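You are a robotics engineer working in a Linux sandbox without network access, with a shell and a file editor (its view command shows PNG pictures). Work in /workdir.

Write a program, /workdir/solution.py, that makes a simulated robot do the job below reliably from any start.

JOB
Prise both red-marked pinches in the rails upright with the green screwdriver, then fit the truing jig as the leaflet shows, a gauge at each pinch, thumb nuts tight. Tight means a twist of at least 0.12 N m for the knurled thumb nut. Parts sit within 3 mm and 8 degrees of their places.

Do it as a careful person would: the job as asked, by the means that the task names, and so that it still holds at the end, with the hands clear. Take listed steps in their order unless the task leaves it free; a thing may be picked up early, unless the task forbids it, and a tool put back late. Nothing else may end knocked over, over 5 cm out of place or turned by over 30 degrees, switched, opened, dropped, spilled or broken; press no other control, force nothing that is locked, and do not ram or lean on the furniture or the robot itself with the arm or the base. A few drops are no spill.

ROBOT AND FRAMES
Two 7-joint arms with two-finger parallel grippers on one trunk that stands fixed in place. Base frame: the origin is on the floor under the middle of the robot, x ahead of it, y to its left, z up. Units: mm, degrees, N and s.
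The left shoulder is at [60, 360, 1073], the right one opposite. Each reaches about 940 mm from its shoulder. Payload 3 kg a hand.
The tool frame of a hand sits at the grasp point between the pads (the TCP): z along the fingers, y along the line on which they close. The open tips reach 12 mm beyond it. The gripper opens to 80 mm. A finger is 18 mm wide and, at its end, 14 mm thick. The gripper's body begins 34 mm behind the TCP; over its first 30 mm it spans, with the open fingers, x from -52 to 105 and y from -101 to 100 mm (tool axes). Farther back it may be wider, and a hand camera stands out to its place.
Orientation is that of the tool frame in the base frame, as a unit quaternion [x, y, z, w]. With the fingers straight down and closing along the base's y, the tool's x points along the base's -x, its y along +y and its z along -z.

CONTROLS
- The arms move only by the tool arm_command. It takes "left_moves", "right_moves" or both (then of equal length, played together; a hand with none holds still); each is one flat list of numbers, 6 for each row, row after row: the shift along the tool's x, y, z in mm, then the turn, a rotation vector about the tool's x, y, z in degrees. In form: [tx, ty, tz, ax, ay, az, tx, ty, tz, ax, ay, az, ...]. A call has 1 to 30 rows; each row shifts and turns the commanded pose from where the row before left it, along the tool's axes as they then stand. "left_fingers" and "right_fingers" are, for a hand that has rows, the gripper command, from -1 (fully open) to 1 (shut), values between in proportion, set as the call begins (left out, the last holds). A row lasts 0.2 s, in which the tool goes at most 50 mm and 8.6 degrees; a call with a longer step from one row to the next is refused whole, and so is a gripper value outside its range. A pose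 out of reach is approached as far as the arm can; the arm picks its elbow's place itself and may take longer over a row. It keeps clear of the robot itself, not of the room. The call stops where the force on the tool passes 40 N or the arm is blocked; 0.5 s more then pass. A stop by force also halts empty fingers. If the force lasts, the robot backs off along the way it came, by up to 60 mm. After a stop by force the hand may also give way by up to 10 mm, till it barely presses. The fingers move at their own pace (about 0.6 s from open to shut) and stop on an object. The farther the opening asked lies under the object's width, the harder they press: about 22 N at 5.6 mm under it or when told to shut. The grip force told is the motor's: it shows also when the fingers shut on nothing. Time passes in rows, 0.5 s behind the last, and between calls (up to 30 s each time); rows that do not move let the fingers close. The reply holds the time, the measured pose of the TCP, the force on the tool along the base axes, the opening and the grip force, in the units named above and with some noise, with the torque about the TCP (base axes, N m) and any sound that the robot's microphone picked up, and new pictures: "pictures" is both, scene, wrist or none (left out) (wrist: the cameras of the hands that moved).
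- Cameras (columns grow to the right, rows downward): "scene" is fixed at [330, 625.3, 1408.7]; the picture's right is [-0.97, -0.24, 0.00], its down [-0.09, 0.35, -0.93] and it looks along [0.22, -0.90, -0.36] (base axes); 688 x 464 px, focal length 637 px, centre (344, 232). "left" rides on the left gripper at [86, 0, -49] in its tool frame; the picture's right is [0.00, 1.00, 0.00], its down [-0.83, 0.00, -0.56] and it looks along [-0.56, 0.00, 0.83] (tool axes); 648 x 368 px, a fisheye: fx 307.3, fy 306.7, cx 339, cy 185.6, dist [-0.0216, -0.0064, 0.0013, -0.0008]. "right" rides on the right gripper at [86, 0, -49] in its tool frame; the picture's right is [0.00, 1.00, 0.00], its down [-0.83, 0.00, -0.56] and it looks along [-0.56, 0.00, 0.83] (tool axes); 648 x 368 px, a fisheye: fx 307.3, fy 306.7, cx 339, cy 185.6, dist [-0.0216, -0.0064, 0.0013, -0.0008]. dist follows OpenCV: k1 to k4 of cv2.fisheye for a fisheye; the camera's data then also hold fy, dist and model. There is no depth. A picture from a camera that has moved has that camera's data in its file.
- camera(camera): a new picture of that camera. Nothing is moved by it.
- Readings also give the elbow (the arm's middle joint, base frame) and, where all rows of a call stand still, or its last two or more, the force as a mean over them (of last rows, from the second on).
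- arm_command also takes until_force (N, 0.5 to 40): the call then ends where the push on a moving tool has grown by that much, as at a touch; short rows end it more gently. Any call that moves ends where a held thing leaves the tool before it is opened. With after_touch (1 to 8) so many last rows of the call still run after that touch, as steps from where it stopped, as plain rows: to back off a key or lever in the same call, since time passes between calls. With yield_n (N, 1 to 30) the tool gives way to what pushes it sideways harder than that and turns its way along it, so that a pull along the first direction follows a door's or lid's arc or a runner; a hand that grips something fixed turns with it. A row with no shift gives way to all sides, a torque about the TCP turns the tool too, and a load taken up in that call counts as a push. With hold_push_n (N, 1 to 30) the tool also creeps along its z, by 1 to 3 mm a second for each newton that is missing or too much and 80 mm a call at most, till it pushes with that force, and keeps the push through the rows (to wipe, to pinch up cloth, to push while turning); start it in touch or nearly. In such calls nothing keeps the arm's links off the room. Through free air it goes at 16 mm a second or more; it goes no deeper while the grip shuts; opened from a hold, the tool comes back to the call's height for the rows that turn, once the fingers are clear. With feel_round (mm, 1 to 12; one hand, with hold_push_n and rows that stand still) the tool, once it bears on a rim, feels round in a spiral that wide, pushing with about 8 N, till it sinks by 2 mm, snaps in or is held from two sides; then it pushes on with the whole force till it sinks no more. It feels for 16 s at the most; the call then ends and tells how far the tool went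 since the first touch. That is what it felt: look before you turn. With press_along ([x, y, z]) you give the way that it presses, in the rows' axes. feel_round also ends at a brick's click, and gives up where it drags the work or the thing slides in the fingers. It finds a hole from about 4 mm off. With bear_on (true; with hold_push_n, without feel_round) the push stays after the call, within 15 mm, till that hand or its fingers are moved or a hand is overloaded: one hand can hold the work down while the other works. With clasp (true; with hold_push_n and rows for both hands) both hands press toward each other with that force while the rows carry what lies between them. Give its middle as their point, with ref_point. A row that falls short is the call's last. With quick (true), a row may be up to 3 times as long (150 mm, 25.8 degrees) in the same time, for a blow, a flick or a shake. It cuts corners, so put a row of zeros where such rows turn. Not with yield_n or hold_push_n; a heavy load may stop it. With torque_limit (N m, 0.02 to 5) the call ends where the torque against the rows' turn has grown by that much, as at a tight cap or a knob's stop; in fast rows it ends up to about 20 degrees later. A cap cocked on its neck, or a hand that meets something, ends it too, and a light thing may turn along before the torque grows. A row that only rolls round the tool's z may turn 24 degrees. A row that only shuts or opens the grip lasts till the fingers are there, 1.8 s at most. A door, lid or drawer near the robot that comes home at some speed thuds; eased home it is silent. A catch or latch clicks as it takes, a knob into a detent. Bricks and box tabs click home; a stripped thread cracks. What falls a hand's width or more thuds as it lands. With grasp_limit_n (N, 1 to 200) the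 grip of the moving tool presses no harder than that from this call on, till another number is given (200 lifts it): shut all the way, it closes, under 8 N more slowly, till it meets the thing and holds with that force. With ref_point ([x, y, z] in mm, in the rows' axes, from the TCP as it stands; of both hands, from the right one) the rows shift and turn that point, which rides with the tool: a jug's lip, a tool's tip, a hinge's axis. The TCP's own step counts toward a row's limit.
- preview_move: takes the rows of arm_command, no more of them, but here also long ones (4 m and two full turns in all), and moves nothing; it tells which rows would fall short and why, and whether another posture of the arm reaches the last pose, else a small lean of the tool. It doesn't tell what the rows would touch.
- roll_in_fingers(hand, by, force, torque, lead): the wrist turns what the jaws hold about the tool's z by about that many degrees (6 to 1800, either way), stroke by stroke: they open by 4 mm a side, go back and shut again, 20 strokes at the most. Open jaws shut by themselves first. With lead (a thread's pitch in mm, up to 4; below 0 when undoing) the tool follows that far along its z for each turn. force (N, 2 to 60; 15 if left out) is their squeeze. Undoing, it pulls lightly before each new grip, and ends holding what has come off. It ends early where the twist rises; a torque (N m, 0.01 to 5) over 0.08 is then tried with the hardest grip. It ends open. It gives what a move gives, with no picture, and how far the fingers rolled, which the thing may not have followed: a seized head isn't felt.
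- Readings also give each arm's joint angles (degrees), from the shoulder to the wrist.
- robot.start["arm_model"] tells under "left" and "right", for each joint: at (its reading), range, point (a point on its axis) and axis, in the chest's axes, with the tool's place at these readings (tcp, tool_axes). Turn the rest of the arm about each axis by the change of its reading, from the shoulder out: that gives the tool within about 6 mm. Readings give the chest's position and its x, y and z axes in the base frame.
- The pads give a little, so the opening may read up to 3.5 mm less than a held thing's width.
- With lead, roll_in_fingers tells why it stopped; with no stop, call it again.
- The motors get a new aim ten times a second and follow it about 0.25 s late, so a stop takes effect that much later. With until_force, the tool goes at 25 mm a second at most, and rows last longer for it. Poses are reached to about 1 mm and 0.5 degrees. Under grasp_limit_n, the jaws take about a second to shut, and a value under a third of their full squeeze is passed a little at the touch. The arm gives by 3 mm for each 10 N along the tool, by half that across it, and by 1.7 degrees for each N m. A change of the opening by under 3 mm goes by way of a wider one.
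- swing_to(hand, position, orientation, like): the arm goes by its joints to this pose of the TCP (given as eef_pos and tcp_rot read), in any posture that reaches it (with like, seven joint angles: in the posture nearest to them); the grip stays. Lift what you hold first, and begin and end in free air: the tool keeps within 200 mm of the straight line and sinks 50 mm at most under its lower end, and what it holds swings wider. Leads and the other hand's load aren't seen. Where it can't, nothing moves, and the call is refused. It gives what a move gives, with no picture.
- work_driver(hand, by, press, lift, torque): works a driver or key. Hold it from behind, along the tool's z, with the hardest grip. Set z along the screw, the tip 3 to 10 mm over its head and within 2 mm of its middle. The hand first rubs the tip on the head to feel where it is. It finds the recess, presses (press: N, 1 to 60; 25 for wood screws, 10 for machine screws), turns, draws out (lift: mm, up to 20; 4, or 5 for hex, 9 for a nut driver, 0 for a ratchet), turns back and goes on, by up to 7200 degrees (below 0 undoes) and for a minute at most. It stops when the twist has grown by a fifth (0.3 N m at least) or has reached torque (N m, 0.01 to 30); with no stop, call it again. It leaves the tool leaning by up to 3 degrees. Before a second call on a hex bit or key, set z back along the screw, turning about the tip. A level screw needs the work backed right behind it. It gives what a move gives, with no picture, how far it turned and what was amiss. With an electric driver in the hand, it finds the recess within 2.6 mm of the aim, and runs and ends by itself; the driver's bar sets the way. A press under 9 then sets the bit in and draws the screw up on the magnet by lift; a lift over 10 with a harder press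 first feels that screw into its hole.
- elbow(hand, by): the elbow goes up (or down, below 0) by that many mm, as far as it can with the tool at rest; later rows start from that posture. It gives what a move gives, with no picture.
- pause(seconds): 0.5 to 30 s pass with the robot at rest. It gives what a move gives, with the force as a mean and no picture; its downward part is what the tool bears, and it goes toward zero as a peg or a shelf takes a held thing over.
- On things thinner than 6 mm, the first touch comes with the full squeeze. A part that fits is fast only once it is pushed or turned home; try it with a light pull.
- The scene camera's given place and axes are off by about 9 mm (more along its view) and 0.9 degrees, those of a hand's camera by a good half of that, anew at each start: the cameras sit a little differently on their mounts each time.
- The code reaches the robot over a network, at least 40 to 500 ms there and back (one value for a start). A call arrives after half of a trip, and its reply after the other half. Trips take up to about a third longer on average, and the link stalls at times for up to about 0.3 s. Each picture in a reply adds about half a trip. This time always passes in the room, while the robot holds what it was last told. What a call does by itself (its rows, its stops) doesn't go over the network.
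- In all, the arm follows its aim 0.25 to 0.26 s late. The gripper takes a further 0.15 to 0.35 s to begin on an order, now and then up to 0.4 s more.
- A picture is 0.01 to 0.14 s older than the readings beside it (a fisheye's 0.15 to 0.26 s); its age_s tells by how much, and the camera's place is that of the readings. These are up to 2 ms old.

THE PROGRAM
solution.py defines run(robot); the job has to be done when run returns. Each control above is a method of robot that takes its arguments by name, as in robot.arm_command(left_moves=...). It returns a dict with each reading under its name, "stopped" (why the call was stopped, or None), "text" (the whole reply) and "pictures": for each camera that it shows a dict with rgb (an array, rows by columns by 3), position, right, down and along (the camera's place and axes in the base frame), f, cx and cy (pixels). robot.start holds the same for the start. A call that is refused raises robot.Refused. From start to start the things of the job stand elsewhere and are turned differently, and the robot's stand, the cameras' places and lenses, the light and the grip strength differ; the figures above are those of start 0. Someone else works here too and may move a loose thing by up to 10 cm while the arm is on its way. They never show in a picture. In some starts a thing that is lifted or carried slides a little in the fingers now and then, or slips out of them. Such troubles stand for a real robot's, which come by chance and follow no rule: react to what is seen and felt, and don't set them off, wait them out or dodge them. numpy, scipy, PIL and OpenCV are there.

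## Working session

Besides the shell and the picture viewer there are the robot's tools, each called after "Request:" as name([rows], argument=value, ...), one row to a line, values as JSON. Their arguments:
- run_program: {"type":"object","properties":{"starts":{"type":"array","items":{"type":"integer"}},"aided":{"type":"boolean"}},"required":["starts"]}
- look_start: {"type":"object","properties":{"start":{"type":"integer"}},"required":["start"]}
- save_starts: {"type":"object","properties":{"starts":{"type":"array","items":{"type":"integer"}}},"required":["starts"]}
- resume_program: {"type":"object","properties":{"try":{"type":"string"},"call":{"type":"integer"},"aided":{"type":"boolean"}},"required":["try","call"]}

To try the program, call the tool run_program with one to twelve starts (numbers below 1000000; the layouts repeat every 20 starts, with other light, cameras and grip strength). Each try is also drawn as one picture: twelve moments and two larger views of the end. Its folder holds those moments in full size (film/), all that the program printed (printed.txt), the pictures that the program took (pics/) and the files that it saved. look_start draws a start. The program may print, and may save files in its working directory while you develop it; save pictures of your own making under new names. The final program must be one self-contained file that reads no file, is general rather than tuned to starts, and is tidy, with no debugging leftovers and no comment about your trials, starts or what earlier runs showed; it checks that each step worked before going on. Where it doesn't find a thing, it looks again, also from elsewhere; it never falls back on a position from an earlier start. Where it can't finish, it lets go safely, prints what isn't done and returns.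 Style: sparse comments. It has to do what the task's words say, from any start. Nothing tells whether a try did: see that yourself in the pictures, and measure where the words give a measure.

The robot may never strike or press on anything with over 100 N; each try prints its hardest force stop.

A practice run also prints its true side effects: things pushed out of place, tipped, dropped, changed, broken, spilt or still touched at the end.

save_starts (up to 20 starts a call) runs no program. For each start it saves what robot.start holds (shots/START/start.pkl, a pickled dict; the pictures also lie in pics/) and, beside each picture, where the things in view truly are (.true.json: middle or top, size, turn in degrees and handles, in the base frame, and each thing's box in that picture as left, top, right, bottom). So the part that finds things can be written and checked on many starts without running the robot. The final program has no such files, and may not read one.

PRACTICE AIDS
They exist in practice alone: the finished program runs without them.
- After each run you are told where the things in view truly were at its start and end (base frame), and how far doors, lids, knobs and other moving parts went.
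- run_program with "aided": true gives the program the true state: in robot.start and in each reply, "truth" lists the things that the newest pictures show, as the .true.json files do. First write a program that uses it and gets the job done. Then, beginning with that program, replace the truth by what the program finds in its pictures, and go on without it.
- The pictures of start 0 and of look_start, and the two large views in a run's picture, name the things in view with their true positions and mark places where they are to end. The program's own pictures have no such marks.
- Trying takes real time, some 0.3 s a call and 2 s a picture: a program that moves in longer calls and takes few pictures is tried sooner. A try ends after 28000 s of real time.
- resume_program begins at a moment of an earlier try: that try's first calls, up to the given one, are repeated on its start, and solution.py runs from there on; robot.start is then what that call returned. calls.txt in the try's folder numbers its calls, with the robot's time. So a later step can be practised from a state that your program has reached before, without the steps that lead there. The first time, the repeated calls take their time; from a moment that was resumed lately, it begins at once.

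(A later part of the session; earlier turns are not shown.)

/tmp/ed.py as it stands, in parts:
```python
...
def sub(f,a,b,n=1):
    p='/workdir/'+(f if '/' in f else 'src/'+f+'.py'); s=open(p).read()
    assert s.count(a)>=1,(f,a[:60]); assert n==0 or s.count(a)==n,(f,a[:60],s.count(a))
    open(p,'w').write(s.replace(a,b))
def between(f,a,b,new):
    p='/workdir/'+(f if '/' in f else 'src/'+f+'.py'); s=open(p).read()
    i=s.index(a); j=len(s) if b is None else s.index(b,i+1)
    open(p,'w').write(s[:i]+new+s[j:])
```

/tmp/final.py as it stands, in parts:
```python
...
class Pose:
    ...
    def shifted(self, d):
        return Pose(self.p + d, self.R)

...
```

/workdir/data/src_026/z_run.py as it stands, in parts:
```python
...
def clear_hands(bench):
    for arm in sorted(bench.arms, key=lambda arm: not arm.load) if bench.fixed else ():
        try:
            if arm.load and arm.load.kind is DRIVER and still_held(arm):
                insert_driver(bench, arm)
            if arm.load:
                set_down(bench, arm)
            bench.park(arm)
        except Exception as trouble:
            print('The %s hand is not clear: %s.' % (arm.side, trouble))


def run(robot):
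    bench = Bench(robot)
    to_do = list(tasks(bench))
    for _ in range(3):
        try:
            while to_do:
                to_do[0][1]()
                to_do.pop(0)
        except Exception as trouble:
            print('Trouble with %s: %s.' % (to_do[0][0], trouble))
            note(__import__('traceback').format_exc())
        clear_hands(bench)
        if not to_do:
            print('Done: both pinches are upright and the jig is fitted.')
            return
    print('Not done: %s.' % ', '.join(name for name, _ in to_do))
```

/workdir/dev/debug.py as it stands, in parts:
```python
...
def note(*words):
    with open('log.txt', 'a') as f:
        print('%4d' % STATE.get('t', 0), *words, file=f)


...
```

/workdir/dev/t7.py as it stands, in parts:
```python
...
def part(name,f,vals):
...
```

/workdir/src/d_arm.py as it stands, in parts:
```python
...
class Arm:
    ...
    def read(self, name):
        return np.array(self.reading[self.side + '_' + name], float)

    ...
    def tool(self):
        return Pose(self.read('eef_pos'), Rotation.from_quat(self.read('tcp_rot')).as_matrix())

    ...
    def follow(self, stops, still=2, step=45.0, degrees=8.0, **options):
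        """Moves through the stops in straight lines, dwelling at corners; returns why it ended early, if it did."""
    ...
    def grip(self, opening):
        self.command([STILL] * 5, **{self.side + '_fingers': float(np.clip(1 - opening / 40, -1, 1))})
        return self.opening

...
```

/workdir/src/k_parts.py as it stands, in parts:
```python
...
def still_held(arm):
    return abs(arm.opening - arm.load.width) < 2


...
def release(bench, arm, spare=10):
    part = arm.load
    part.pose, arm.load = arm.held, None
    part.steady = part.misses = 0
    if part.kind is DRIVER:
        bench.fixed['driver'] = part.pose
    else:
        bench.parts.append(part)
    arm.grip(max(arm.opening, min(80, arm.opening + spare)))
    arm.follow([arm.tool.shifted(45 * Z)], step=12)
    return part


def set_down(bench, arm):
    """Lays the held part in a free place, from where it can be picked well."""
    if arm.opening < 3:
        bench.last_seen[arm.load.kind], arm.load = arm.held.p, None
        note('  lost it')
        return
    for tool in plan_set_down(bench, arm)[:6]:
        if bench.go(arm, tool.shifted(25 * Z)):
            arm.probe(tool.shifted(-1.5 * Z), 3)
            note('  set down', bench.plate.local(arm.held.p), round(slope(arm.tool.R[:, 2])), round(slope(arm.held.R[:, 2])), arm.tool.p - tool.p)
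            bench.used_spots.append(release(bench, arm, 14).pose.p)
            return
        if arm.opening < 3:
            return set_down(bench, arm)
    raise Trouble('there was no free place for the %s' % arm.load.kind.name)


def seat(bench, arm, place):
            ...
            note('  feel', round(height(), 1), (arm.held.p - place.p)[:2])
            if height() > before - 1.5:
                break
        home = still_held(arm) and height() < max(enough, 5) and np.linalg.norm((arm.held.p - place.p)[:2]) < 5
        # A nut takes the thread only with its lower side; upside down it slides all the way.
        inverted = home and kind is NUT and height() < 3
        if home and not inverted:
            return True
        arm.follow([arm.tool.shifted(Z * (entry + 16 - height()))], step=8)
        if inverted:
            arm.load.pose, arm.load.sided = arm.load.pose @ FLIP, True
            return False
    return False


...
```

```bash
cd /workdir; cat runs/029_start126/printed.txt | head -40; python3 -c "
from PIL import Image
im=Image.open('runs/029_start126/film/08_367s.png'); print(im.size)
im2=Image.open('runs/029_start126/pics/247_left.png'); print(im2.size)
"; ls runs/029_start126/pics/ | tail -30 | tr '\n' ' '
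```

```text
Trouble with fitting a spacer: there was no free place for the spacer.
The left hand is not clear: there was no free place for the spacer.
Trouble with fitting a spacer: there was no free place for the spacer.
The left hand is not clear: there was no free place for the spacer.
The right hand is not clear: there was no free place for the spacer.
Trouble with fitting a spacer: there was no free place for the spacer.
The left hand is not clear: there was no free place for the spacer.
The right hand is not clear: there was no free place for the spacer.
Not done: fitting a spacer, fitting a spacer, fitting a roller, fitting a roller, fitting a spacer, fitting a spacer, fitting a bridge, fitting a thumb nut, fitting a thumb nut.
(640, 400)
(648, 368)
230_left.json 230_left.png 235_left.json 235_left.png 247_left.json 247_left.png 290_right.json 290_right.png 293_right.json 293_right.png 301_right.json 301_right.png 325_right.json 325_right.png 328_right.json 328_right.png 336_right.json 336_right.png 365_right.json 365_right.png 369_right.json 369_right.png 376_right.json 376_right.png 442_right.json 442_right.png 446_right.json 446_right.png 453_right.json 453_right.png 
```

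View /workdir/runs/029_start126/film/08_367s.png

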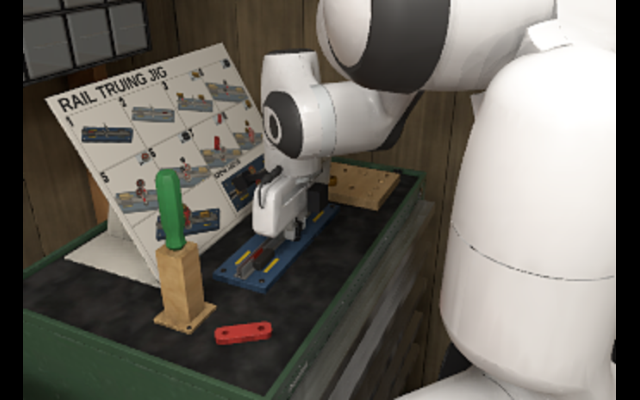

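```bash
cd /workdir; sed -n 60,195p src/g_things.py; cat > solution.py <<'EOF'
import numpy as np
from scipy.spatial.transform import Rotation
def show(tag, r):
    print(tag, {k: r.get(k) for k in ('time_s','left_eef_pos','left_tcp_rot','left_contact_force','left_wrist_torque','left_opening','left_finger_force','stopped')})
    t=[ (x['name'], x['centre'], x.get('tilt')) for x in r.get('truth') or [] if 'spacer' in x['name']]
    print('   ', t)
def run(robot):
    show('start', robot.start)
    print(robot.start['text'])
    show('cam', robot.camera(camera='left'))
    show('pause', robot.pause(seconds=1))
    r=robot.arm_command(left_moves=[0,0,-2,0,0,0]*6, until_force=15, pictures='wrist'); show('lift', r)
    r=robot.arm_command(left_moves=[0,0,0,0,0,0]*5, left_fingers=1-28/40, pictures='wrist'); show('open', r)
    r=robot.arm_command(left_moves=[0,0,-3,0,0,0]*12, until_force=15, pictures='wrist'); show('lift', r)
EOF
```

```text
    shape, rise = Shape(), leaflet_sheet([1.0], [0.0])[0]
    front = np.cross(rise, Y)
    shape.line(leaflet_sheet([2.0], steps(-205, 205, 15)), Y, Z, Z)
    shape.line(leaflet_sheet(steps(10, 150, 15), [-210, 210]), rise, front, front)
    shape.face('white', leaflet_sheet([6.0], steps(-200, 200, 20)), front)
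    shape.face('white', leaflet_sheet(steps(10, 130, 20), [-205, 205]), front)
    shape.face('white', leaflet_sheet([0.0], steps(-200, 200, 20)) - 12 * X, Z, -1)
    shape.face('white', leaflet_sheet(steps(0, 40, 8), [-225, 225]), Z, -1)
    return shape


def stand_shape():
    """The stand with the screwdriver in it; the origin is on the mat."""
    shape = Shape()
    shape.box(POST * [-1, -1, 0] + 6 * Z, POST, 10, 'wood', -Z)
    shape.line(np.vstack([grid([30], steps(-25, 25, 10), [6]), grid([-30], steps(-25, 25, 10), [6])]), Y, Z, Z)
    shape.line(np.vstack([grid(steps(-25, 25, 10), [30], [6]), grid(steps(-25, 25, 10), [-30], [6])]), X, Z, Z)
    out = spokes(8) @ turn(Z, 22.5)
    for z in steps(148, 198, 8):
        shape.line(out * 15 + Z * z, Z, out @ turn(Z, 22.5), out @ turn(Z, -22.5), True)
    for z in (118, 138, 163, 188, 203):
        shape.face('green', spokes(8) * 10 + Z * z, spokes(8))
    return shape


def handle_shape():
    """The screwdriver's outline, however it is rolled; the origin is the middle of its handle."""
    shape, out = Shape('green'), spokes(16)
    for z in steps(12, 202, 7):
        radius = np.interp(z, [99, 100, 107, 120, 140, 195, 205], [3.5, 9, 12.5, 10.5, 14.5, 14.5, 10])
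        shape.line(out * radius + Z * (z - HANDLE_MIDDLE), Z, out @ turn(Z, 11.25), out @ turn(Z, -11.25), True)
    shape.circle(10, DRIVER_LENGTH - HANDLE_MIDDLE, 1, 16, outer=True)
    for z in steps(105, 201, 12):
        shape.face('green', spokes(8) * 9 + Z * (z - HANDLE_MIDDLE), spokes(8))
    return shape


class Kind:
    """A kind of part. Its frame lies in the middle of what the fingers grip, with z up when it is fitted.

    least is the score from which it counts as seen, least_seated that among its neighbours in the jig.
    """

    def __init__(self, name, count, half, colour, least, least_seated=0.0, hole=0.0, bevel=0.0):
        self.name, self.count, self.half = name, count, np.array(half, float)
        self.least, self.least_seated = least, least_seated
        self.round, self.boxes = half[0] == half[1], np.array([[-self.half, self.half]])
        self.shape = Shape(colour if colour in ('brass', 'red') else None, colour == 'black')
        x, _, z = half
        if self.round:
            self.shape.drum(x, -z, z, 24, colour, bevel)
            for up in (-1, 1):
                self.shape.circle(hole, z * up, up, 16)
            self.cloud = drum_points(x, -z, z)
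        else:
            self.cloud = box_points(-self.half, self.half, 2.5)
        self.body = self.cloud

    def paint_ends(self, colour, radius):
        for up in (-1, 1):
            self.shape.face(colour, spokes(12) * radius + Z * up * self.half[2], Z * up)


def make_kinds():
    spacer = Kind('spacer', 4, (10, 10, 4), 'black', 0.27, 0.15, 6.0, 0.25)
    spacer.paint_ends('black', 8.1)

    nut = Kind('thumb nut', 2, (11, 11, 7.5), 'brass', 0.05, -0.05, 4.5, 0.6)
    nut.paint_ends('brass', 7.7)

    roller = Kind('roller', 2, (17.5, 17.5, 5.5), 'steel', 0.2, 0.05, 6.0)
    roller.paint_ends('red', 11.8)
    roller.paint_ends('red', 12.2)
    for radius, up in itertools.product((9.0, 14.0), (-1, 1)):
        roller.shape.circle(radius, 5.5 * up, up, 20)

    gauge = Kind('gauge', 2, (20, 8, 7), 'brass', 0.17)
    gauge.shape.box([-19.7, -7.7, -6.3], [19.7, 7.7, 7.1], 4, 'brass')
    tongue = Shape()
    tongue.box([-19.7, -2.8, -19.7], [19.7, 2.8, -7], 4, 'brass', Z)
    for rows in (tongue.lines[:, 6:9], tongue.lines[:, 9:12], tongue.faces['brass'][:, 3:6]):
        rows[:, 2] -= 0.8 * np.abs(rows[:, 1])
    gauge.shape.lines = np.vstack([gauge.shape.lines, tongue.lines])
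    gauge.shape.face('brass', tongue.faces['brass'][:, :3], tongue.faces['brass'][:, 3:6])
    gauge.boxes = np.vstack([gauge.boxes, [([-20, -3, -20], [20, 3, -7])]])
    gauge.cloud = np.vstack([box_points(*box, 2.5) for box in gauge.boxes])

    bridge = Kind('bridge', 1, (36, 12, 4.5), 'red', 0.4)
    for up, side in itertools.product((-1, 1), (-1, 1)):
        bridge.shape.line(grid(steps(-27, 27, 4), [12 * side], [4.5 * up]), X, Z * up, Y * side)
        bridge.shape.line(grid([36 * side], [-3, 0, 3], [4.5 * up]), Y, Z * up, X * side)
        bridge.shape.circle(4.4, 4.5 * up, up, 12, (23 * side, 0))
        bridge.shape.face('red', grid([-32, -14, -5, 5, 14, 32], [6 * side], [4.5 * up]), Z * up)
        bridge.shape.face('red', grid(up * np.array([6, 18]), [12 * side], [0]), Y * side)
    return spacer, roller, nut, gauge, bridge


def make_driver():
    """The screwdriver's frame lies at its tip, with z up the shaft and x across the blade."""
    driver = Kind('screwdriver', 1, (15, 15, DRIVER_LENGTH / 2), 'green', 0.3)
    driver.boxes = np.array([([-4, -4, 0], [4, 4, SHAFT_LENGTH]), ([-14, -14, SHAFT_LENGTH], [14, 14, DRIVER_LENGTH])])
    driver.cloud = np.vstack([box_points(*box, 3) for box in driver.boxes])
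    driver.shape, out = Shape(), spokes(24)
    for z in steps(32, SHAFT_LENGTH - 5, 5):
        driver.shape.line(out * 3.5 + Z * z, Z, out @ turn(Z, 7.5), out @ turn(Z, -7.5), True)
    for x, y in grid([-1, 1], [-1, 1]):
        z = steps(1, 25, 2)
        edge = np.c_[np.full(len(z), 4 * x), y * (0.4 + z / 9), z]
        driver.shape.line(edge, unit(edge[1] - edge[0]), X * x, Y * y, True)
    driver.shape.line(grid([-2.5, 0, 2.5], [0], [0]), X, Y, -Y)
    return driver


KINDS = SPACER, ROLLER, NUT, GAUGE, BRIDGE = make_kinds()
DRIVER, HANDLE = make_driver(), handle_shape()
FLIP = Pose([0, 0, 0], turn(X, 180))


class Part:
    """A part; if it is sided, its upper side is known, and its z points there."""

    def __init__(self, kind, pose, score=0.0):
        self.kind, self.pose, self.score = kind, pose, score
        self.sided, self.seated, self.fitted, self.askew = kind is GAUGE, False, False, False
        self.steady = self.misses = self.width = 0

    @property
    def up(self):
        return self.pose.R[:, 2] * (1 if self.sided or self.pose.R[2, 2] >= 0 else -1)

    @property
    def margin(self):
        return self.score - (self.kind.least_seated if self.seated else self.kind.least)

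    def points(self):
        return self.pose(self.kind.cloud)
```

Request:
resume_program(try="029_start126", call=224, aided=true)

```text
start 126: the program ran to its end; ended at 352 s after 5 calls; force stops 0; side effects: none; picture: runs/030_start126/film.png
truly, at the start (base frame, mm): groove gauge middle [480.0, -203.0, 979.0], turned -90.0 degrees; groove gauge middle [591.0, -302.0, 973.0], turned 89.0 degrees; spacer middle [368.0, 156.0, 964.0], turned 143.0 degrees; spacer middle [380.0, -141.0, 964.0], turned 103.0 degrees; ball roller middle [500.0, -100.0, 972.0], turned -109.0 degrees; ball roller middle [499.0, -41.0, 972.0], turned 117.0 degrees; spacer middle [348.0, -342.0, 964.0], turned 159.0 degrees; spacer middle [523.0, -263.0, 964.0], turned 90.0 degrees; roller bridge middle [377.0, 227.0, 964.0], turned -54.0 degrees; knurled thumb nut middle [440.0, -203.0, 986.0], turned -90.0 degrees; knurled thumb nut middle [531.0, -337.0, 967.0], turned 27.0 degrees; green flat screwdriver middle [470.0, 225.0, 1070.0], turned 47.0 degrees; jig parts board middle [418.0, -238.0, 972.0], turned -90.0 degrees; jig leaflet middle [635.0, -20.0, 1093.0], turned -90.0 degrees; near pinched rail middle [438.0, 85.0, 982.0], turned to 18.0 degrees (shut -2.0, open 24.0); far pinched rail middle [442.0, -85.0, 982.0], turned to 18.0 degrees (shut -2.0, open 24.0)
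truly, at the end (base frame, mm): groove gauge middle [480.0, -203.0, 979.0], turned -90.0 degrees; groove gauge middle [591.0, -302.0, 973.0], turned 89.0 degrees; spacer middle [417.0, 0.0, 976.0], turned 58.0 degrees; spacer middle [312.0, -85.0, 969.0], turned -61.0 degrees; ball roller middle [500.0, -100.0, 972.0], turned -109.0 degrees; ball roller middle [499.0, -41.0, 972.0], turned 117.0 degrees; spacer middle [348.0, -342.0, 964.0], turned 159.0 degrees; spacer middle [523.0, -263.0, 964.0], turned 90.0 degrees; roller bridge middle [377.0, 227.0, 964.0], turned -54.0 degrees; knurled thumb nut middle [440.0, -203.0, 986.0], turned -90.0 degrees; knurled thumb nut middle [531.0, -337.0, 967.0], turned 27.0 degrees; near pinched rail middle [438.0, 85.0, 982.0], turned to 18.0 degrees (shut -2.0, open 24.0); far pinched rail middle [442.0, -85.0, 982.0], turned to 18.0 degrees (shut -2.0, open 24.0); top tool cabinet drawer middle [421.0, -20.0, 872.0], slid to 0.0 (shut 0.0, open 375.0); jig leaflet middle [635.0, -20.0, 1093.0], turned -90.0 degrees; green flat screwdriver middle [470.0, 225.0, 1070.0], turned 47.0 degrees
truly, parts that move: near pinched rail turns from -2 (shut) to 24 (open) degrees: 18 at the start, 18 to 18 on the way, 18 at the end; far pinched rail turns from -2 (shut) to 24 (open) degrees: 18 at the start, 18 to 18 on the way, 18 at the end; top tool cabinet drawer slides from 0 (shut) to 375 (open) mm: 0 at the start, 0 to 0 on the way, 0 at the end; bottom left small parts cabinet drawer slides from 0 (shut) to 125 (open) mm: 0 at the start, 0 to 0 on the way, 0 at the end; vice jaw slides from 0 (shut) to 80 (open) mm: 0 at the start, 0 to 0 on the way, 0 at the end; bottom right small parts cabinet drawer slides from 0 (shut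) to 125 (open) mm: 0 at the start, 0 to 0 on the way, 0 at the end; second tool cabinet drawer slides from 0 (shut) to 375 (open) mm: 0 at the start, 0 to 0 on the way, 0 at the end
ht_wrist_torque: [0.0, 0.0, -0.03]
right_opening: 0.1
right_finger_force: 28.4
right_joint angles: [-5.3, -47.8, 1.1, 125.4, 0.6, 102.3, -4.6]
right_elbow: [-118.0, -342.7, 1345.9]
left joints allow a turn about the tool's z of: [70.0, -250.0]
chest position: [-0.1, 0.0, 1073.0]
chest axes: [[1.0, 0.0, 0.0], [0.0, 1.0, 0.0], [0.0, 0.0, 1.0]]
stopped in row 1 (left hand): the force on the tool changed by as much as was asked; the commanded pose now lies on the row's line, as far along as the tool got
cam {'time_s': None, 'left_eef_pos': None, 'left_tcp_rot': None, 'left_contact_force': None, 'left_wrist_torque': None, 'left_opening': None, 'left_finger_force': None, 'stopped': None}
    [('spacer', [415.0, 1.0, 1004.0], 0), ('spacer', [312.0, -85.0, 969.0], 90), ('spacer', [348.0, -342.0, 964.0], 0), ('spacer', [523.0, -263.0, 964.0], 0)]
pause {'time_s': 344.6, 'left_eef_pos': [417.5, 1.1, 1012.3], 'left_tcp_rot': [1.0, -0.003, 0.001, 0.002], 'left_contact_force': [-0.5, 0.1, 0.6], 'left_wrist_torque': [0.01, -0.02, 0.03], 'left_opening': 18.9, 'left_finger_force': 37.1, 'stopped': None}
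    [('spacer', [415.0, 1.0, 1004.0], 0), ('spacer', [312.0, -85.0, 969.0], 90), ('spacer', [348.0, -342.0, 964.0], 0), ('spacer', [523.0, -263.0, 964.0], 0)]
lift {'time_s': 346.5, 'left_eef_pos': [417.2, 0.5, 1024.6], 'left_tcp_rot': [1.0, -0.003, 0.001, 0.002], 'left_contact_force': [4.4, -0.5, -0.6], 'left_wrist_torque': [0.01, -0.04, -0.02], 'left_opening': 18.9, 'left_finger_force': 36.7, 'stopped': None}
    [('spacer', [415.0, 1.0, 1016.0], 0), ('spacer', [312.0, -85.0, 969.0], 90), ('spacer', [348.0, -342.0, 964.0], 0), ('spacer', [523.0, -263.0, 964.0], 0)]
open {'time_s': 348.6, 'left_eef_pos': [416.1, -0.0, 1024.8], 'left_tcp_rot': [1.0, -0.003, 0.001, 0.002], 'left_contact_force': [0.1, -0.1, 0.8], 'left_wrist_torque': [0.0, 0.01, 0.01], 'left_opening': 27.6, 'left_finger_force': 0.0, 'stopped': None}
    [('spacer', [417.0, 0.0, 976.0], 0), ('spacer', [312.0, -85.0, 969.0], 90), ('spacer', [348.0, -342.0, 964.0], 0), ('spacer', [523.0, -263.0, 964.0], 0)]
lift {'time_s': 351.8, 'left_eef_pos': [417.7, 1.2, 1060.5], 'left_tcp_rot': [1.0, -0.003, 0.001, 0.002], 'left_contact_force': [0.1, -0.8, -1.0], 'left_wrist_torque': [-0.01, 0.0, 0.02], 'left_opening': 27.6, 'left_finger_force': 0.1, 'stopped': None}
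    [('spacer', [417.0, 0.0, 976.0], 0), ('spacer', [312.0, -85.0, 969.0], 90), ('spacer', [348.0, -342.0, 964.0], 0), ('spacer', [523.0, -263.0, 964.0], 0)]
```

```bash
cd /workdir; for f in data/r0{20,22,23,24,26,28,29}/*/log.txt; do grep -H -n -B3 -A7 "left the tool" $f | grep -v elbow | sed -E 's/np.float64//g; s/  */ /g; s/\[ /[/g; s/; the commanded pose is now the measured one//; s/data\///; s/\/log.txt//; s/stopped in row//; s/the held thing//; s/array//g' | grep -E "picked|left the|search|inspect|grasp" | cut -c1-150 | head -8; done | head -150
```

```text
r024/100-162-1215 grasp right 8.2 [0.2 -20. 0. 0.5] [0. -0. 5.] 33.9435625572889 False
r024/100-164-1236 picked -0.4 20.5 [-0.7 -0. 4.6]
r024/100:165:1246 !! right  1 (right hand):  left the tool [490.5 -20.1 1030.5] [21.3 -5.2 18.8 138.6 -70.8 27.1 -79.6]
r024/100-167-1254 search thumb nut 3 [] 
r024/100-168-1266 search thumb nut 7 [(([29.4, -87.6, 11. ]), 0.08), (([29.5, -74.3, 11. ]), 0.08)] 
r024/100-169-1287 inspect thumb nut right [28. -87.1 11. ] 90 -0.21 TRUE[-71.2 -251.2 -15.8] t0
r024/100-172-1299 inspect thumb nut right [-43.3 -338.3 -4. ] 3 0.38 TRUE[0.2 -0. -0.9] t0
r024/114-71- 453 inspect gauge right [71.5 -325.6 8. ] 0 0.66 TRUE[0.3 -0.4 -0.6] t0
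r024/114-72- 453 grasp right 0.6 [0. 0. 0. -56.3] [0. 0. 7.2] 28.0 True
r024/114:74: 469 !! right  7 (right hand):  left the tool [561.7 -324.7 1029.3] [18.7 -5. -14.4 130.9 -1.7 53.8 61.4]
r024/114-75- 469 picked -0.9 0.0 [0.6 -0. 6.3]
r024/114-77- 478 search gauge 3 [(([71.9, -326.2, 8. ]), 0.55)] 
r024/114-78- 484 inspect gauge right [71.5 -326. 8. ] 0 0.47 TRUE[0.2 -1. -0.6] t0
r024/114-79- 484 grasp right 1.1 [0. 0. 0. -55.8] [0. 0. 7.2] 28.000000000000007 True
r024/114-81- 503 picked 0.2 15.7 [-0.5 0. 7.3]
r024/117:43: 282 !! left  13 (left hand):  left the tool [346.4 336.4 1287.4] [3.8 -45.6 -0.3 126.7 1.8 98.5 -9.5]
r026/120-116- 776 grasp right 0.7 [0. 0. 0. 60.] [-0. 0. 8.7] 46.96200562457345 True
r026/120-118- 797 picked 0.0 33.9 [-0. 0. 8.8]
r026/120:119: 799 !! right  9 (right hand):  left the tool [577. -32.5 1049.9] [1.1 14.1 33.8 106.1 -8.9 62.6 20.3]
r026/120-121- 810 search roller 3 [(([-89.8, -80.5, -6.5]), 0.65)] 
r026/120-123- 816 inspect roller right [-89.7 -80.7 -6.5] 0 0.71 
r026/120-124- 816 grasp right 1.5 [0. 0. 0. 30.] [0. 0. 8.7] 46.97191333037518 True
r026/120-126- 835 picked -0.7 34.1 [1. -0. 8.4]
r026/120-149- 972 grasp right 8.9 [0. 0. 0. 147.2] [0. 0. 9.5] 80 False
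r026/124:254:2910 !! right  5 (right hand):  left the tool [562. 0.8 1056.7] [6.9 14.5 31.9 104.3 -10.7 63.3 -86.8]
r026/124-255-2910 picked 0.1 0.0 [0.1 0. 6.8]
r026/124-257-2918 search thumb nut 3 [] 
r026/124-260-2952 search thumb nut 9 [(([27. , -76.3, 17.5]), -0.02), (([27. , -91.3, 17.6]), 0.01)] 
r026/124-261-2970 inspect thumb nut right [25.1 -86.9 15.1] 80 -0.12 
r026/126-96- 687 inspect roller right [-97.3 3.8 -6.5] 0 0.65 
r026/126-97- 687 grasp right 0.9 [0. 0. 0. 15.] [0. -0. 8.7] 46.980131429833875 True
r026/126:99: 708 !! right  8 (right hand):  left the tool [341. 4.5 1018.8] [17.9 -13.6 33.9 139.5 9.4 52. 30.2]
r026/126-100- 708 picked 0.2 0.2 [0.1 -0. 8.9]
r026/126-103- 718 search roller 3 [(([-97. , 4.7, -6.5]), 0.63)] 
r026/126-104- 724 inspect roller right [-97. 4.7 -6.5] 0 0.63 
r026/126-105- 724 grasp right 0.4 [0. 0. 0. -15.] [-0. 0. 8.7] 46.974728265413106 True
r026/147:24: 209 !! left  11 (left hand):  left the tool [518.9 174.6 1218.7] [-3.4 -31.6 25. 137. -1.1 39.8 24.9]
r026/147-107- 890 grasp right 5.2 [3.1 -9.5 0. 18.2] [0. 0. 5.9] 52.000000000000014 False
r026/147-109- 909 picked -0.1 40.0 [-1.1 0. 5.7]
r026/147:110: 913 !! right  7 (right hand):  left the tool [520.8 -137.8 1069.7] [0.2 -11.8 25.2 133.8 4.3 47.1 9.2]
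r026/147-112- 928 search gauge 3 [(([72.1, -140.1, 8. ]), 0.61)] 
r026/147-113- 937 inspect gauge right [72. -140.2 8. ] 0 0.53 
r026/147-114- 937 grasp right 5.9 [3. -9.5 0. 17.4] [-0. -0. 5.9] 52.000000000000014 False
r026/147-116- 958 picked 0.2 39.9 [-0. 0. 6.]
r029/126-29- 176 grasp right 4.2 [-2.1 0.3 0. 66.7] [-5. 0. 9.5] 31.961734456206035 True
r029/126-31- 196 picked 0.5 18.8 [-4.2 -0. 10.2] 
r029/126:32: 199 !! right  10 (right hand):  left the tool [403.3 -42.1 1048.9] [27.1 -12.4 15.2 135.3 3.6 57.3 20.5]
r029/126-34- 209 search spacer 3 [(([-34.8, -145.5, -2.4]), 0.26)] 
r029/126-35- 221 inspect spacer right [-26.5 -148.9 -2. ] 90 0.06 TRUE[109.5 -114.4 -5.5] t0
r029/126-37- 240 search spacer 10 [(([10.1, -116.7, 13.9]), 0.33), (([13.9, -118.5, 7.9]), 0.18), (([-7.5, 118.7, 10. ]), 0.13), (([8. , -124.2, 10. ]
r029/126-38- 255 inspect spacer right [10.5 -117.1 12.5] 78 0.07 TRUE[72.5 -146.2 -20. ] t0
r029/147-51- 407 grasp right 1.1 [0. 0. 0. 90.] [0. 0. 8.7] 46.97981126384883 True
r029/147-53- 434 picked 1.2 34.3 [1. 0. 9.6] 
r029/147:54: 440 !! right  21 (right hand):  left the tool [511.7 -47.8 1096. ] [31.5 -0.9 3.2 115.8 -0.3 65. 34.6]
r029/147-56- 453 search roller 3 [(([36.7, -48.5, 5.5]), 0.61)] 
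r029/147-57- 461 inspect roller right [36.4 -48.7 5.5] 0 0.63 TRUE[-0. -0.5 -0.3] t0
r029/147-58- 461 grasp right 5.0 [0. 0. 0. 165.] [-5. -0. 11.1] 46.97075475876991 True
r029/147-60- 487 picked 0.1 33.4 [-5.3 -0. 11.1] 
```

```bash
cd /workdir; cat src/l_driver.py
```

```text
# ---------------------------------------------------------------- prising

HANDLE_GRIP = 180.0
LEANS = (14, 3, 17, 5, 22, 6, 22)


def driver_at(bench, x, y, z, yaw, lean=0.0):
    return bench.plate @ Pose([x, y, z], turn(Y, lean) @ turn(Z, yaw))


def driver_arm(bench):
    return min(bench.arms, key=lambda arm: np.linalg.norm(bench.fixed['stand'].p - arm.shoulder))


def grip_driver(bench, arm, tool, approach, opening=48):
    """Grips the handle at this pose of the hand, coming by way of the offset; tells whether the hand has it."""
    arm.grip(opening)
    if not bench.go(arm, tool.shifted(1.5 * approach)):
        return False
    arm.settle(tool.shifted(approach), 1)
    arm.probe(tool, 6)
    if np.linalg.norm(arm.tool.p - tool.p) < 5:
        arm.settle(tool, 0.8)
        if 19 < arm.grip(0) < 30:
            driver = bench.fixed.pop('driver')
            arm.load = Part(DRIVER, Pose(arm.tool.local(driver.p) * [1, 0, 1], tool.R.T @ driver.R))
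            arm.load.width = arm.opening
            return True
        arm.grip(opening)
    bench.failed.append(tool)
    arm.follow([tool.shifted(2 * approach)], step=12)
    return False


def draw_driver(bench, arm):
    """Draws the screwdriver from its stand, gripped so that the arm reaches both pinches."""
    stowed = bench.fixed['driver']
    work = [driver_at(bench, 0, y, z, -90 * arm.sign, lean)
            for y in (PINCH, -PINCH) for z, lean in ((70, 0), (0, 22), (0, -22))] + [stowed.shifted(125 * Z)]
    grips = [Pose(HANDLE_GRIP * Z, hand_turn(0, -pitch)) for pitch in range(0, 50, 5)]
    tool = stowed @ min(grips, key=lambda grip: max(0.55, *[arm.strain(pose @ grip) for pose in work]))
    note('driver grip', round(slope(tool.R[:, 2])))
    if grip_driver(bench, arm, tool, 35 * Z - 10 * tool.R[:, 2]):
        arm.follow([arm.tool.shifted(125 * Z)], step=8)


def plan_lift(bench):
    """A grip on the lying screwdriver that lets the hand hold it upright: arm, pose and opening, or None."""
    lying, options = bench.fixed.pop('driver'), []
    space, bench.fixed['driver'] = bench.space(), lying
    upright = [bench.fixed['stand'] @ flat_pose(0, 0, POST[2] + 20, yaw) for yaw in range(0, 360, 45)]
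    pitches = [*range(30, 101, 10), *range(-100, -59, 10)]
    for along, pitch, back, opening in grid([112, 120, *range(146, 197, 10)], pitches, [0, 3, 6, 10], [46, 37]):
        R = hand_turn(0, -pitch) if pitch > 0 else hand_turn(180, -pitch)
        grip = Pose(along * Z - back * R[:, 2], R)
        cost = abs(pitch) / 10 + back / 2 + abs(along - 170) / 15 - opening / 9 + 4 * bench.failures(lying @ grip)
        for arm in bench.arms:
            if arm.strain(lying @ grip) < 0.95 and any(arm.strain(pose @ grip) < 0.9 for pose in upright):
                options.append((cost + arm.effort(lying @ grip), arm, lying @ grip, opening))
    for _, arm, tool, opening in sorted(options, key=lambda option: option[0]):
        if space.finger_gap(tool, finger_boxes(opening, 28)) > 1 and space.gap(tool, BODY, 3) >= 3:
            if arm.gap(space, tool.shifted(50 * Z), 10, opening) >= 10:
                return arm, tool, opening
    return None


def lift_driver(bench):
    plan = plan_lift(bench)
    note('lift driver', plan and (plan[0].side, bench.fixed['driver'].local(plan[1].p), slope(plan[1].R[:, 2]), plan[2]))
    if not plan:
        distance = lambda part: np.linalg.norm(part.pose.p - bench.fixed['driver'](HANDLE_MIDDLE * Z))
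        for part in sorted((part for part in bench.parts if distance(part) < 100), key=distance)[:1]:
            move(bench, part)
        return
    arm, tool, opening = plan
    if grip_driver(bench, bench.use(arm), tool, 35 * Z, opening):
        arm.follow([arm.tool.shifted(70 * Z)], step=8)
        arm.load.askew = True


def driver_in_stand(bench):
    return np.linalg.norm(bench.fixed['stand'].local(bench.fixed['driver'](SHAFT_LENGTH * Z))[:2]) < 10


def lying_drivers(bench, shots):
    """The likely poses of the fallen screwdriver's handle, the best first."""
    turns = np.array([turn(Z, yaw) @ turn(Y, tilt) for yaw, tilt in grid(range(0, 360, 10), [100, 90, 80, 65, 45, 25])])
    places, fits = np.vstack([bench.spots(5, 18) + z * Z for z in (20, 45, 80)]), []
    for peak in peaks(places, colour_votes(bench, shots, places, 'green'), 0.6, 40, 8):
        near = peak + grid(steps(-30, 30, 10), steps(-30, 30, 10), [-8, 8])
        fits.append(HANDLE.search(near, turns, best_views(bench, shots, peak, 4), [5] * 6, 5, 4))
        note('  lying?', bench.plate.local(peak), round(fits[-1][0], 2), bench.plate.local(fits[-1][1].p), fits[-1][1].R[:, 2])
    keep(shots, 'lying', bench.plate)
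    return [pose for score, pose in sorted(fits, key=lambda fit: -fit[0])[:4] if score > -0.1]


def handle_poses(bench, arm):
    """Where the handle may be, as close looks show it: in the stand, where it last lay, or anywhere on the bench."""
    last, stowed = bench.fixed.get('driver'), bench.fixed['stand'] @ STOWED

    def closer(pose):
        bench.fixed['driver'] = pose @ Pose(-HANDLE_MIDDLE * Z)
        shots = bench.looks(bench.use(arm), pose.p, 3, distances=(200, 240))
        score, pose = best_fit(HANDLE.refine(start, shots, [3] * 6) for start in (pose, pose @ FLIP))
        axis = pose.R[:, 2]
        note('  close', round(score, 2), bench.plate.local(pose.p), axis, check(Part(DRIVER, pose @ Pose(-52.5 * Z)), shots), keep(shots, 'close', pose))
        return score - 0.2, Pose(pose.p, turn(Z, heading(axis)) @ turn(Y, math.degrees(math.acos(axis[2]))))

    if last and not driver_in_stand(bench):
        yield closer(last @ Pose(HANDLE_MIDDLE * Z))
    bench.fixed['driver'] = stowed
    shots = bench.looks(bench.use(arm), stowed(HANDLE_MIDDLE * Z), 3, slants=(40,), distances=(230, 280))
    places = stowed(np.outer(steps(0, 100, 4) + HANDLE_MIDDLE, Z))
    score, pose = HANDLE.search(places, stowed.R[None], shots, [1, 1, 2, 0, 0, 0])
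    note('in stand?', round(score, 2), stowed.local(pose.p), keep(shots, 'stand', stowed))
    yield score + 0.05, pose
    for slant in (0, 25):
        yield from map(closer, lying_drivers(bench, bench.sweep(bench.arms, bench.spots(125, 40), slants=(slant, 20))))


def find_driver(bench):
    bench.surveyed = False
    pose = next((pose for margin, pose in handle_poses(bench, driver_arm(bench)) if margin > 0), None)
    if not pose:
        raise Trouble('the screwdriver slipped from the hand and was not found')
    bench.fixed['driver'], bench.surveyed = pose @ Pose(-HANDLE_MIDDLE * Z), True


def fit_driver(held, tool, shots):
    """The screwdriver's pose, given that it may have swung, slid or rolled between the pads."""
    shape = DRIVER.shape
    starts = [held.swung(turn(tool.R[:, 1], angle), tool.p) @ Pose(slide * Z)
              for angle, slide in grid(steps(-15, 15, 0.75), steps(-16, 8, 4))]
    scores = shape.score(np.array([s.p for s in starts]), np.array([s.R for s in starts]), shots, 2)
    starts = [held] + [starts[k] for k in np.argsort(-scores)[:4]]
    fit = best_fit(shape.refine(start, shots, [2, 2, 1.5, 1, 1, 0], (3, 2, 2, 1, 1, 0, 0, 0, 0, 0)) for start in starts)
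    rolled = [fit[1] @ flat_pose(0, 0, 0, roll) for roll in range(-90, 90, 15)]
    fits = [shape.refine(start, shots, [1, 1, 2, 0.3, 0.3, 0], (2, 1, 1, 0, 0, 0, 0), 60) for start in rolled]
    unrolled, best = best_fit([fit, fits[6]]), best_fit(fits)
    return best if best[0] > unrolled[0] + 0.05 else unrolled


def measure_driver(bench, arm):
    """Has the other hand's camera see where the tip is and how the blade is turned."""
    other = bench.other(arm)
    tools = [arm.holding_at(driver_at(bench, -40, 0, 75, yaw)) for yaw in range(0, 360, 45)]
    tool = min(tools, key=lambda tool: max(arm.strain(tool), 0.9) * 10 - arm.sign * tool.R[0, 1])
    if not bench.go(arm, tool) or not still_held(arm):
        return False
    shots = bench.looks(other, arm.held(30 * Z), 3, slants=(65,), distances=(190, 240))
    bench.park(other)
    score, pose = fit_driver(arm.held, arm.tool, shots)
    note('driver', len(shots), round(score, 2), arm.held.local(pose.p), turn_vector(arm.held.R.T @ pose.R), keep(shots, 'driver', arm.held))
    if len(shots) > 1 and score > DRIVER.least:
        arm.load.pose = arm.tool.inverse() @ pose
        arm.load.askew |= abs(arm.load.pose.R[1, 0]) > 0.2
    return still_held(arm)


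def driver_holder(bench):
    for arm in bench.arms:
        if arm.load and not still_held(arm):
            arm.load = None
            arm.grip(60)
    return next((arm for arm in bench.arms if arm.load), None)


def hold_driver(bench, for_work):
    """The arm that holds the screwdriver, if for work in a proper grip; else None if it is in its stand."""
    for attempt in range(8):
        if not driver_holder(bench):
            if attempt > 2 or 'driver' not in bench.fixed or not driver_in_stand(bench):
                find_driver(bench)
            if not driver_in_stand(bench):
                lift_driver(bench)
            elif for_work:
                draw_driver(bench, bench.use(driver_arm(bench)))
            else:
                return None
        arm = driver_holder(bench)
        if arm and measure_driver(bench, arm):
            if not (arm.load.askew and for_work):
                return arm
            insert_driver(bench, arm)
    raise Trouble('the screwdriver could not be taken up')


def stands_upright(bench, side):
    """Looks from straight above whether the red piece of rail still leans into the groove."""
    across, along = steps(-6, 8, 0.1), side * PINCH + steps(-11, 11, 1)
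    pinch = bench.plate([0, side * PINCH, RAIL_TOP])
    for arm in (bench.right, bench.left):
        for shot in bench.looks(bench.use(arm), pinch, 1, slants=(0, 15), distances=(130, 170)):
            redness = shot.rgb @ np.float32([1, -0.5, -0.5])
            red = np.median(shot.plan(redness, bench.plate, -side * across, along, RAIL_TOP), 1)
            edge = across[np.argmax(red > red.max() / 2)]
            note('pinch', side, round(edge, 2), round(red.max()), bench.plate.local(shot.eye.p), flaps([shot]))
            if red.max() > 15 and math.degrees((3.0 - edge) / (RAIL_TOP - 3)) < 2.5:
                return True
    return False


def prise(bench, arm, side):
    """Slides the blade along the groove into the pinch at this end, and levers the bent rail back."""
    yaw, y = -90 * arm.sign, side * PINCH
    at = lambda x, y, z: arm.holding_at(driver_at(bench, x, y, z, yaw))
    tip = lambda: bench.plate.local(arm.held.p)
    if not bench.go(arm, at(0, y - 27 * side, 65)):
        return False
    arm.settle(at(0, y - 27 * side, RAIL_TOP + 6))
    done = arm.probe(at(0, y - 27 * side, -3), 3) and tip()[2] < 9
    note('floor', tip(), done)
    if done:
        arm.load.pose = arm.tool.inverse() @ arm.held.shifted(Z * (3 - tip()[2]))
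        arm.settle(at(0, y - 27 * side, 15))
        arm.follow([at(4 * side, y - 27 * side, 15), at(4 * side, y, 15), at(2.5 * side, y, 12)], step=4)
        arm.press(11, -arm.held.R[:, 2])
        done = tip()[2] < 11
        note('wedged', tip(), done)
    lean = 0
    for goal in LEANS + (0,) if done else ():
        count = math.ceil(abs(goal - lean) / 2)
        row = np.r_[0, 0, 0, bench.plate.R[:, 1] @ arm.tool.R * side * (lean - goal) / count]
        pivot = [float(v) for v in arm.load.pose(3 * Z)]
        if goal:
            arm.press(11, -arm.held.R[:, 2], [row] * count + [STILL] * 3, ref_point=pivot)
        else:
            arm.command([row] * count + [STILL] * 3, ref_point=pivot)
        note('lean', goal, tip(), moment(arm), arm.reading['stopped'])
        lean = goal
    done = done and still_held(arm) and tip()[2] < 13
    arm.follow([arm.tool.shifted(Z * (65 - tip()[2]) - side * X)], step=8)
    return done


def insert_driver(bench, arm):
    """Feels the held screwdriver into its stand and lets go of it there."""
    stowed = bench.fixed['stand'] @ STOWED
    cost = lambda yaw: arm.effort(arm.holding_at(stowed @ flat_pose(0, 0, 100, yaw))) + 3 * (yaw % 180 > 0)
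    target = stowed @ flat_pose(0, 0, 0, min(range(0, 360, 30), key=cost))
    entry = POST[2] - STOWED.p[2]
    at = lambda x, y, z: arm.holding_at(target @ Pose([x, y, z]))
    height = lambda: arm.held.p[2] - stowed.p[2]
    if not bench.go(arm, at(0, 0, entry + 18)):
        return
    for y, x in grid([0, 2, -2], [0, 1.3, -1.3, 2.6, -2.6, 3.9, -3.9]):
        if not still_held(arm):
            return
        arm.settle(at(x, y, entry + 4), 0.4)
        arm.probe(at(x, y, entry - 12), 3)
        note('stow', x, y, round(height() - entry, 1), stowed.local(arm.held.p))
        if height() < entry - 8:
            arm.probe(at(x, y, -3), 6)
            note('stow', round(height(), 1), stowed.local(arm.held.p))
            if height() < 25:
                arm.load, bench.fixed['driver'] = None, stowed
                arm.grip(48)
                arm.follow([arm.tool.shifted(55 * Z - 15 * arm.tool.R[:, 2])], step=10)
                return
        arm.follow([arm.tool.shifted(Z * (entry + 4 - height()))], step=8)


def stow_driver(bench):
    for _ in range(4):
        arm = hold_driver(bench, False)
        if arm:
            insert_driver(bench, arm)
        if not driver_holder(bench):
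            find_driver(bench)
            if driver_in_stand(bench):
                return
    raise Trouble('the screwdriver did not go back into its stand')


def straighten(bench, side):
    for attempt in range(7):
        arm = driver_holder(bench)
        if arm and attempt in (2, 4):
            arm.load.askew = True
        if attempt or not arm:
            arm = hold_driver(bench, True)
        if prise(bench, arm, side):
            return
    raise Trouble('the blade could not be worked into a pinch')


def check_pinch(bench, side):
    for _ in range(4):
        if stands_upright(bench, side):
            return
        straighten(bench, side)
        stow_driver(bench)
    raise Trouble('a pinch did not come upright')
```

```bash
cd /workdir; grep -h -E "twist|back|roll |sits (thumb|bridge)" data/r029/{124,138,147}/log.txt | sed -E 's/np.float64//g; s/  */ /g; s/\[ /[/g' | cut -c1-210 | head -70; cat dev/hook_nut.py
```

```text
 562 sits bridge 0.25 [0.5 0.1 1.3] 0.5 TRUE[-0.2 -0.2 -0.6] t0
 621 sits thumb nut 0.45 [0.5 -0.2 8.6] 2.8 TRUE[-0.2 0.1 0.1] t0
 637 roll [0.1 0.4 5.6] 97.5 33.9 None 1040.0
 705 back [-0.5 0.2 4.9] [-0.2 0. 0. ] 
 705 roll [0.1 0.4 0.2] 96.7 33.1 None 1040.0
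 773 back [-0. 0.3 0.3] [-0.1 0.1 0. ] 
 798 twist [-1 3 3 -1 3 4 1 2 6 1 0 1 3 3 3 2 1 0 -4 2 1 1] 21.9 [2.7 1.3 0.3]
 802 back [0.6 0.1 0.4] [-0.2 0.2 0.2] 
 802 roll [0.6 0. 0.2] -7.8 32.8 the twist at the wrist rose to the torque asked for 22.0
 819 back [-0.2 0. 0.2] [0.1 -0.1 0. ] 
 826 twist [6 11 15 22 20] 22.2 [0.6 -1.1 -0.3]
 830 back [-0.5 -0.3 0.4] [0. 0. -0.3] 
 837 sits thumb nut 0.29 [0.5 -0.1 0.7] 3.0 TRUE[-0.2 0.1 -0.1] t0
 872 roll [-0. 0.2 3. ] 98.0 34.2 None 990.0
 937 back [0.1 0.2 2.5] [0.3 0.1 0.1] 
 937 roll [0.4 -0.1 -0.9] 98.0 34.3 None 990.0
1003 back [-0.6 -0.1 0.6] [0.1 -0.1 -0.3] 
1027 twist [0 0 0 2 7 -1 2 2 -2 3 -2 2 -2 2 -3 -2 -2 1 5 2 -1 -3] 22.2 [0. -0.1 -0.3]
1032 back [-0.1 0.2 0.3] [-0. 0.5 -0.1] 
1032 roll [0.1 0. 0.4] -92.7 33.7 the twist at the wrist rose to the torque asked for 119.0
1062 back [0.5 -0.2 0.4] [-0.1 -0.1 -0.1] 
1073 twist [14 8 8 10 3 10 16 18 22] 22.1 [-1. -0.8 0.3]
1077 back [0.1 0. 0.2] [-0.2 0.2 -0.3] 
1088 sits thumb nut 0.28 [-0.1 -0.5 1. ] 3.1 TRUE[0.4 0.4 -0.3] t0
1110 roll [0.2 0. 1.6] -35.1 34.1 the twist at the wrist rose to the torque asked for 2.0
1125 back [0.2 0.1 1.7] [-0.3 -0.2 -0.1] 
1131 twist [3 10 19 24] 21.9 [-0.4 0.1 -0.7]
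1135 back [0.4 0. 1.8] [0.2 0.1 0.2] 
1143 sits thumb nut 0.43 [0.2 -0.3 1. ] 2.6 TRUE[0.1 0.3 -0.4] t0
 698 sits bridge 0.38 [0.5 0.2 1.4] 0.9 TRUE[-0.5 -0.8 -0.7] t3
 748 sits thumb nut 0.48 [-0.1 -0.1 8.4] 1.7 TRUE[0.2 -0.5 0.2] t0
 765 roll [0.1 -0.8 5.4] 100.9 32.9 None 1050.0
 837 back [-0.1 -0.9 4.9] [0.3 0.5 0.2] 
 837 roll [0.5 -1.1 1. ] 101.3 33.0 None 1050.0
 909 back [-0.3 0.8 1.5] [-0.3 0.3 0.2] 
 933 twist [3 3 0 2 -2 0 -2 1 3 3 0 3 1 -2 -2 3 -2 1 -1 1 8 5] 29.4 [0.6 -0.9 1.1]
 937 back [-0.4 0.6 0.7] [0.2 -0.3 0.1] 
 937 roll [-0. -0.1 0.2] 101.2 33.6 None 690.0
1010 back [0.6 0.6 -0.5] [-0.1 0.2 0.3] 
1022 twist [9 9 2 0 2 2 4 10 22 28] 30.5 [-3.7 -0.8 -1.6]
1027 back [0.2 -0.2 0.7] [-0.1 0.1 -0. ] 
1033 sits thumb nut 0.43 [0.2 -0.3 1.1] 2.4 TRUE[-0.1 -0.3 -0.5] t0
1073 roll [-0.1 -0.6 4.1] 98.0 34.2 None 1110.0
1147 back [0.1 -0.2 4.5] [-0. -0.1 -0.1] 
1147 roll [-0.2 -0.6 0.3] -9.4 34.0 the twist at the wrist rose to the torque asked for 1036.0
1223 back [0.1 0.3 0.2] [-0.1 -0.1 -0.1] 
1233 twist [6 8 4 0 8 16 21 33] 29.9 [-0.7 -0.8 0.4]
1237 back [-0. 0.2 0.8] [0.1 0.1 0.4] 
1245 sits thumb nut 0.38 [-0.4 -0.2 0.4] 3.2 TRUE[0.4 -0.4 0.2] t0
1265 roll [0.8 0. 0.2] -10.1 33.6 None 637.0
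1342 back [-0.5 0.3 -0.1] [-0.2 -0.2 -0.3] 
1342 roll [0.4 -0.2 0.5] -9.4 33.6 None 637.0
1421 back [0.6 -0.6 0.2] [0. 0. 0.3] 
1427 twist [6 11 22 25] 30.3 [-3.3 -0.5 -0.2]
1430 back [-1.8 -1.1 0. ] [-0. -0.2 0. ] 
1437 sits thumb nut 0.42 [-0.2 -0.2 1.1] 2.5 TRUE[0.3 -0.4 -0.5] t0
 842 sits bridge 0.36 [-0. 0.2 0.8] 0.7 TRUE[0.3 -0.5 -0.1] t0
 958 sits thumb nut 0.42 [0.2 -0. 8.4] 2.2 TRUE[0.1 -0.2 0.3] t0
 979 roll [0.7 -0.9 5.5] 94.4 32.5 None 1040.0
1047 back [0.3 -0.5 5.3] [0. 0. 0.] 
1047 roll [0.3 -0.1 1.3] 95.0 34.2 None 1040.0
1115 back [0.2 -0.1 1.5] [0.3 0.2 -0.2] 
1145 twist [1 0 -1 3 1 2 -3 -3 1 -3 2 2 -1 -1 -2 5 0 1 -1 -1 -3 -2] 23.2 [0.2 0.1 -0.4]
1150 back [-0.7 -0. 1.4] [0.3 0.2 0. ] 
1150 roll [0.2 0.1 0.6] -44.3 33.2 the twist at the wrist rose to the torque asked for 221.0
1179 back [0.2 -0. 0.6] [-0.1 0.1 -0.3] 
1184 twist [23 18] 23.4 [0.3 -0.1 0.6]
1189 back [-0.3 -0. 0.6] [-0.2 0. -0.4] 
1197 sits thumb nut 0.37 [0.4 0.4 0.1] 1.1 TRUE[-0.1 -0.6 0.6] t0
1238 roll [-0.5 0.7 1.5] 94.9 33.0 None 990.0


def tasks(bench):
    yield 'finding the things', bench.survey
    for kind, place in assembly()[2:]:
        yield 'fitting a ' + kind.name, lambda kind=kind, place=place: fit(bench, kind, bench.plate @ place)


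_tighten, _sits = tighten, sits


def tighten(arm, place):
    STATE['nut'] = STATE.get('nut', 0) + 1
    if STATE['nut'] == 1:
        arm.grip(34)
        return False
    return _tighten(arm, place)


def sits(bench, arm, part, place):
    ok = _sits(bench, arm, part, place)
    key = 'fail' + part.kind.name
    STATE[key] = STATE.get(key, 0) + 1
    return ok and STATE[key] != (3 if part.kind is NUT else 1 + 2 * (part.kind is SPACER))
```

```bash
cd /workdir; cat > /tmp/e1.py <<'EOF'
exec(open('/workdir/dev/ed.py').read())
sub('k_parts', """    arm.grip(max(arm.opening, min(80, arm.opening + spare)))
""", """    arm.grip(max(arm.opening, part.width) + spare)
""")
sub('k_parts', """        arm.follow([arm.tool.shifted(Z * (entry + 16 - height()))], step=8)
        if inverted:
""", """        # If the part has slid on or jams, the fingers must not pull at the stud.
        if not still_held(arm) or arm.follow([arm.tool.shifted(Z * (entry + 16 - height()))], step=8, until_force=25):
            note('  let go', round(height(), 1), arm.opening, arm.reading['stopped'])
            release(bench, arm)
            return False
        if inverted:
""")
sub('k_parts', """        set_down(bench, arm)
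        return False
    tight =""", """        if arm.load:
            set_down(bench, arm)
        return False
    tight =""")
between('z_run', "        if not to_do:\n", "    print('Not done", "XXX")
EOF
cat dev/ed.py
```

```text
import re
def sub(f,a,b,n=1):
    p='/workdir/'+(f if '/' in f else 'src/'+f+'.py'); s=open(p).read()
    assert s.count(a)>=1,(f,a[:60]); assert n==0 or s.count(a)==n,(f,a[:60],s.count(a))
    open(p,'w').write(s.replace(a,b))
def between(f,a,b,new):
    p='/workdir/'+(f if '/' in f else 'src/'+f+'.py'); s=open(p).read()
    i=s.index(a); j=len(s) if b is None else s.index(b,i+1)
    open(p,'w').write(s[:i]+new+s[j:])
```

```bash
cd /workdir; python3 - <<'EOF'
s=open('/tmp/e1.py').read()
s=s[:s.index("between('z_run'")]
s+='''between('z_run', "        if not to_do:\\n", None, """        if not to_do or any(arm.load for arm in bench.arms):
            break
    if to_do:
        print('Not done: %s.' % ', '.join(name for name, _ in to_do))
    else:
        print('Done: both pinches are upright and the jig is fitted.')
""")
'''
exec(s)
EOF
tail -22 src/z_run.py; cat build.sh final.sh; ./final.sh /tmp/final.py; python3 dev/lint.py /tmp/final.py
```

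```text
        except Exception as trouble:
            print('The %s hand is not clear: %s.' % (arm.side, trouble))


def run(robot):
    bench = Bench(robot)
    to_do = list(tasks(bench))
    for _ in range(3):
        try:
            while to_do:
                to_do[0][1]()
                to_do.pop(0)
        except Exception as trouble:
            print('Trouble with %s: %s.' % (to_do[0][0], trouble))
            note(__import__('traceback').format_exc())
        clear_hands(bench)
        if not to_do or any(arm.load for arm in bench.arms):
            break
    if to_do:
        print('Not done: %s.' % ', '.join(name for name, _ in to_do))
    else:
        print('Done: both pinches are upright and the jig is fitted.')
#!/bin/bash
cd /workdir; cat src/*.py dev/debug.py > solution.py; python3 -m py_compile solution.py
#!/bin/bash
cd /workdir; cat src/*.py | grep -v -E '^\s*(note|report|keep)\(' > ${1:-solution.py}; python3 -m py_compile ${1:-solution.py}
unused def run
undefined set()
unused globals []
```

```bash
cd /workdir; sed -i 's/> 3200/> 4200/' dev/debug.py; ./build.sh; cp -r src data/src_031; tail -5 solution.py
```

```text
        _run(robot)
    except SystemExit:
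        print('time cap')
    finally:
        note('end: real %d s, cpu %d s, %d pictures' % (time.time() - t, time.process_time(), STATE.get('n', 0)))
```

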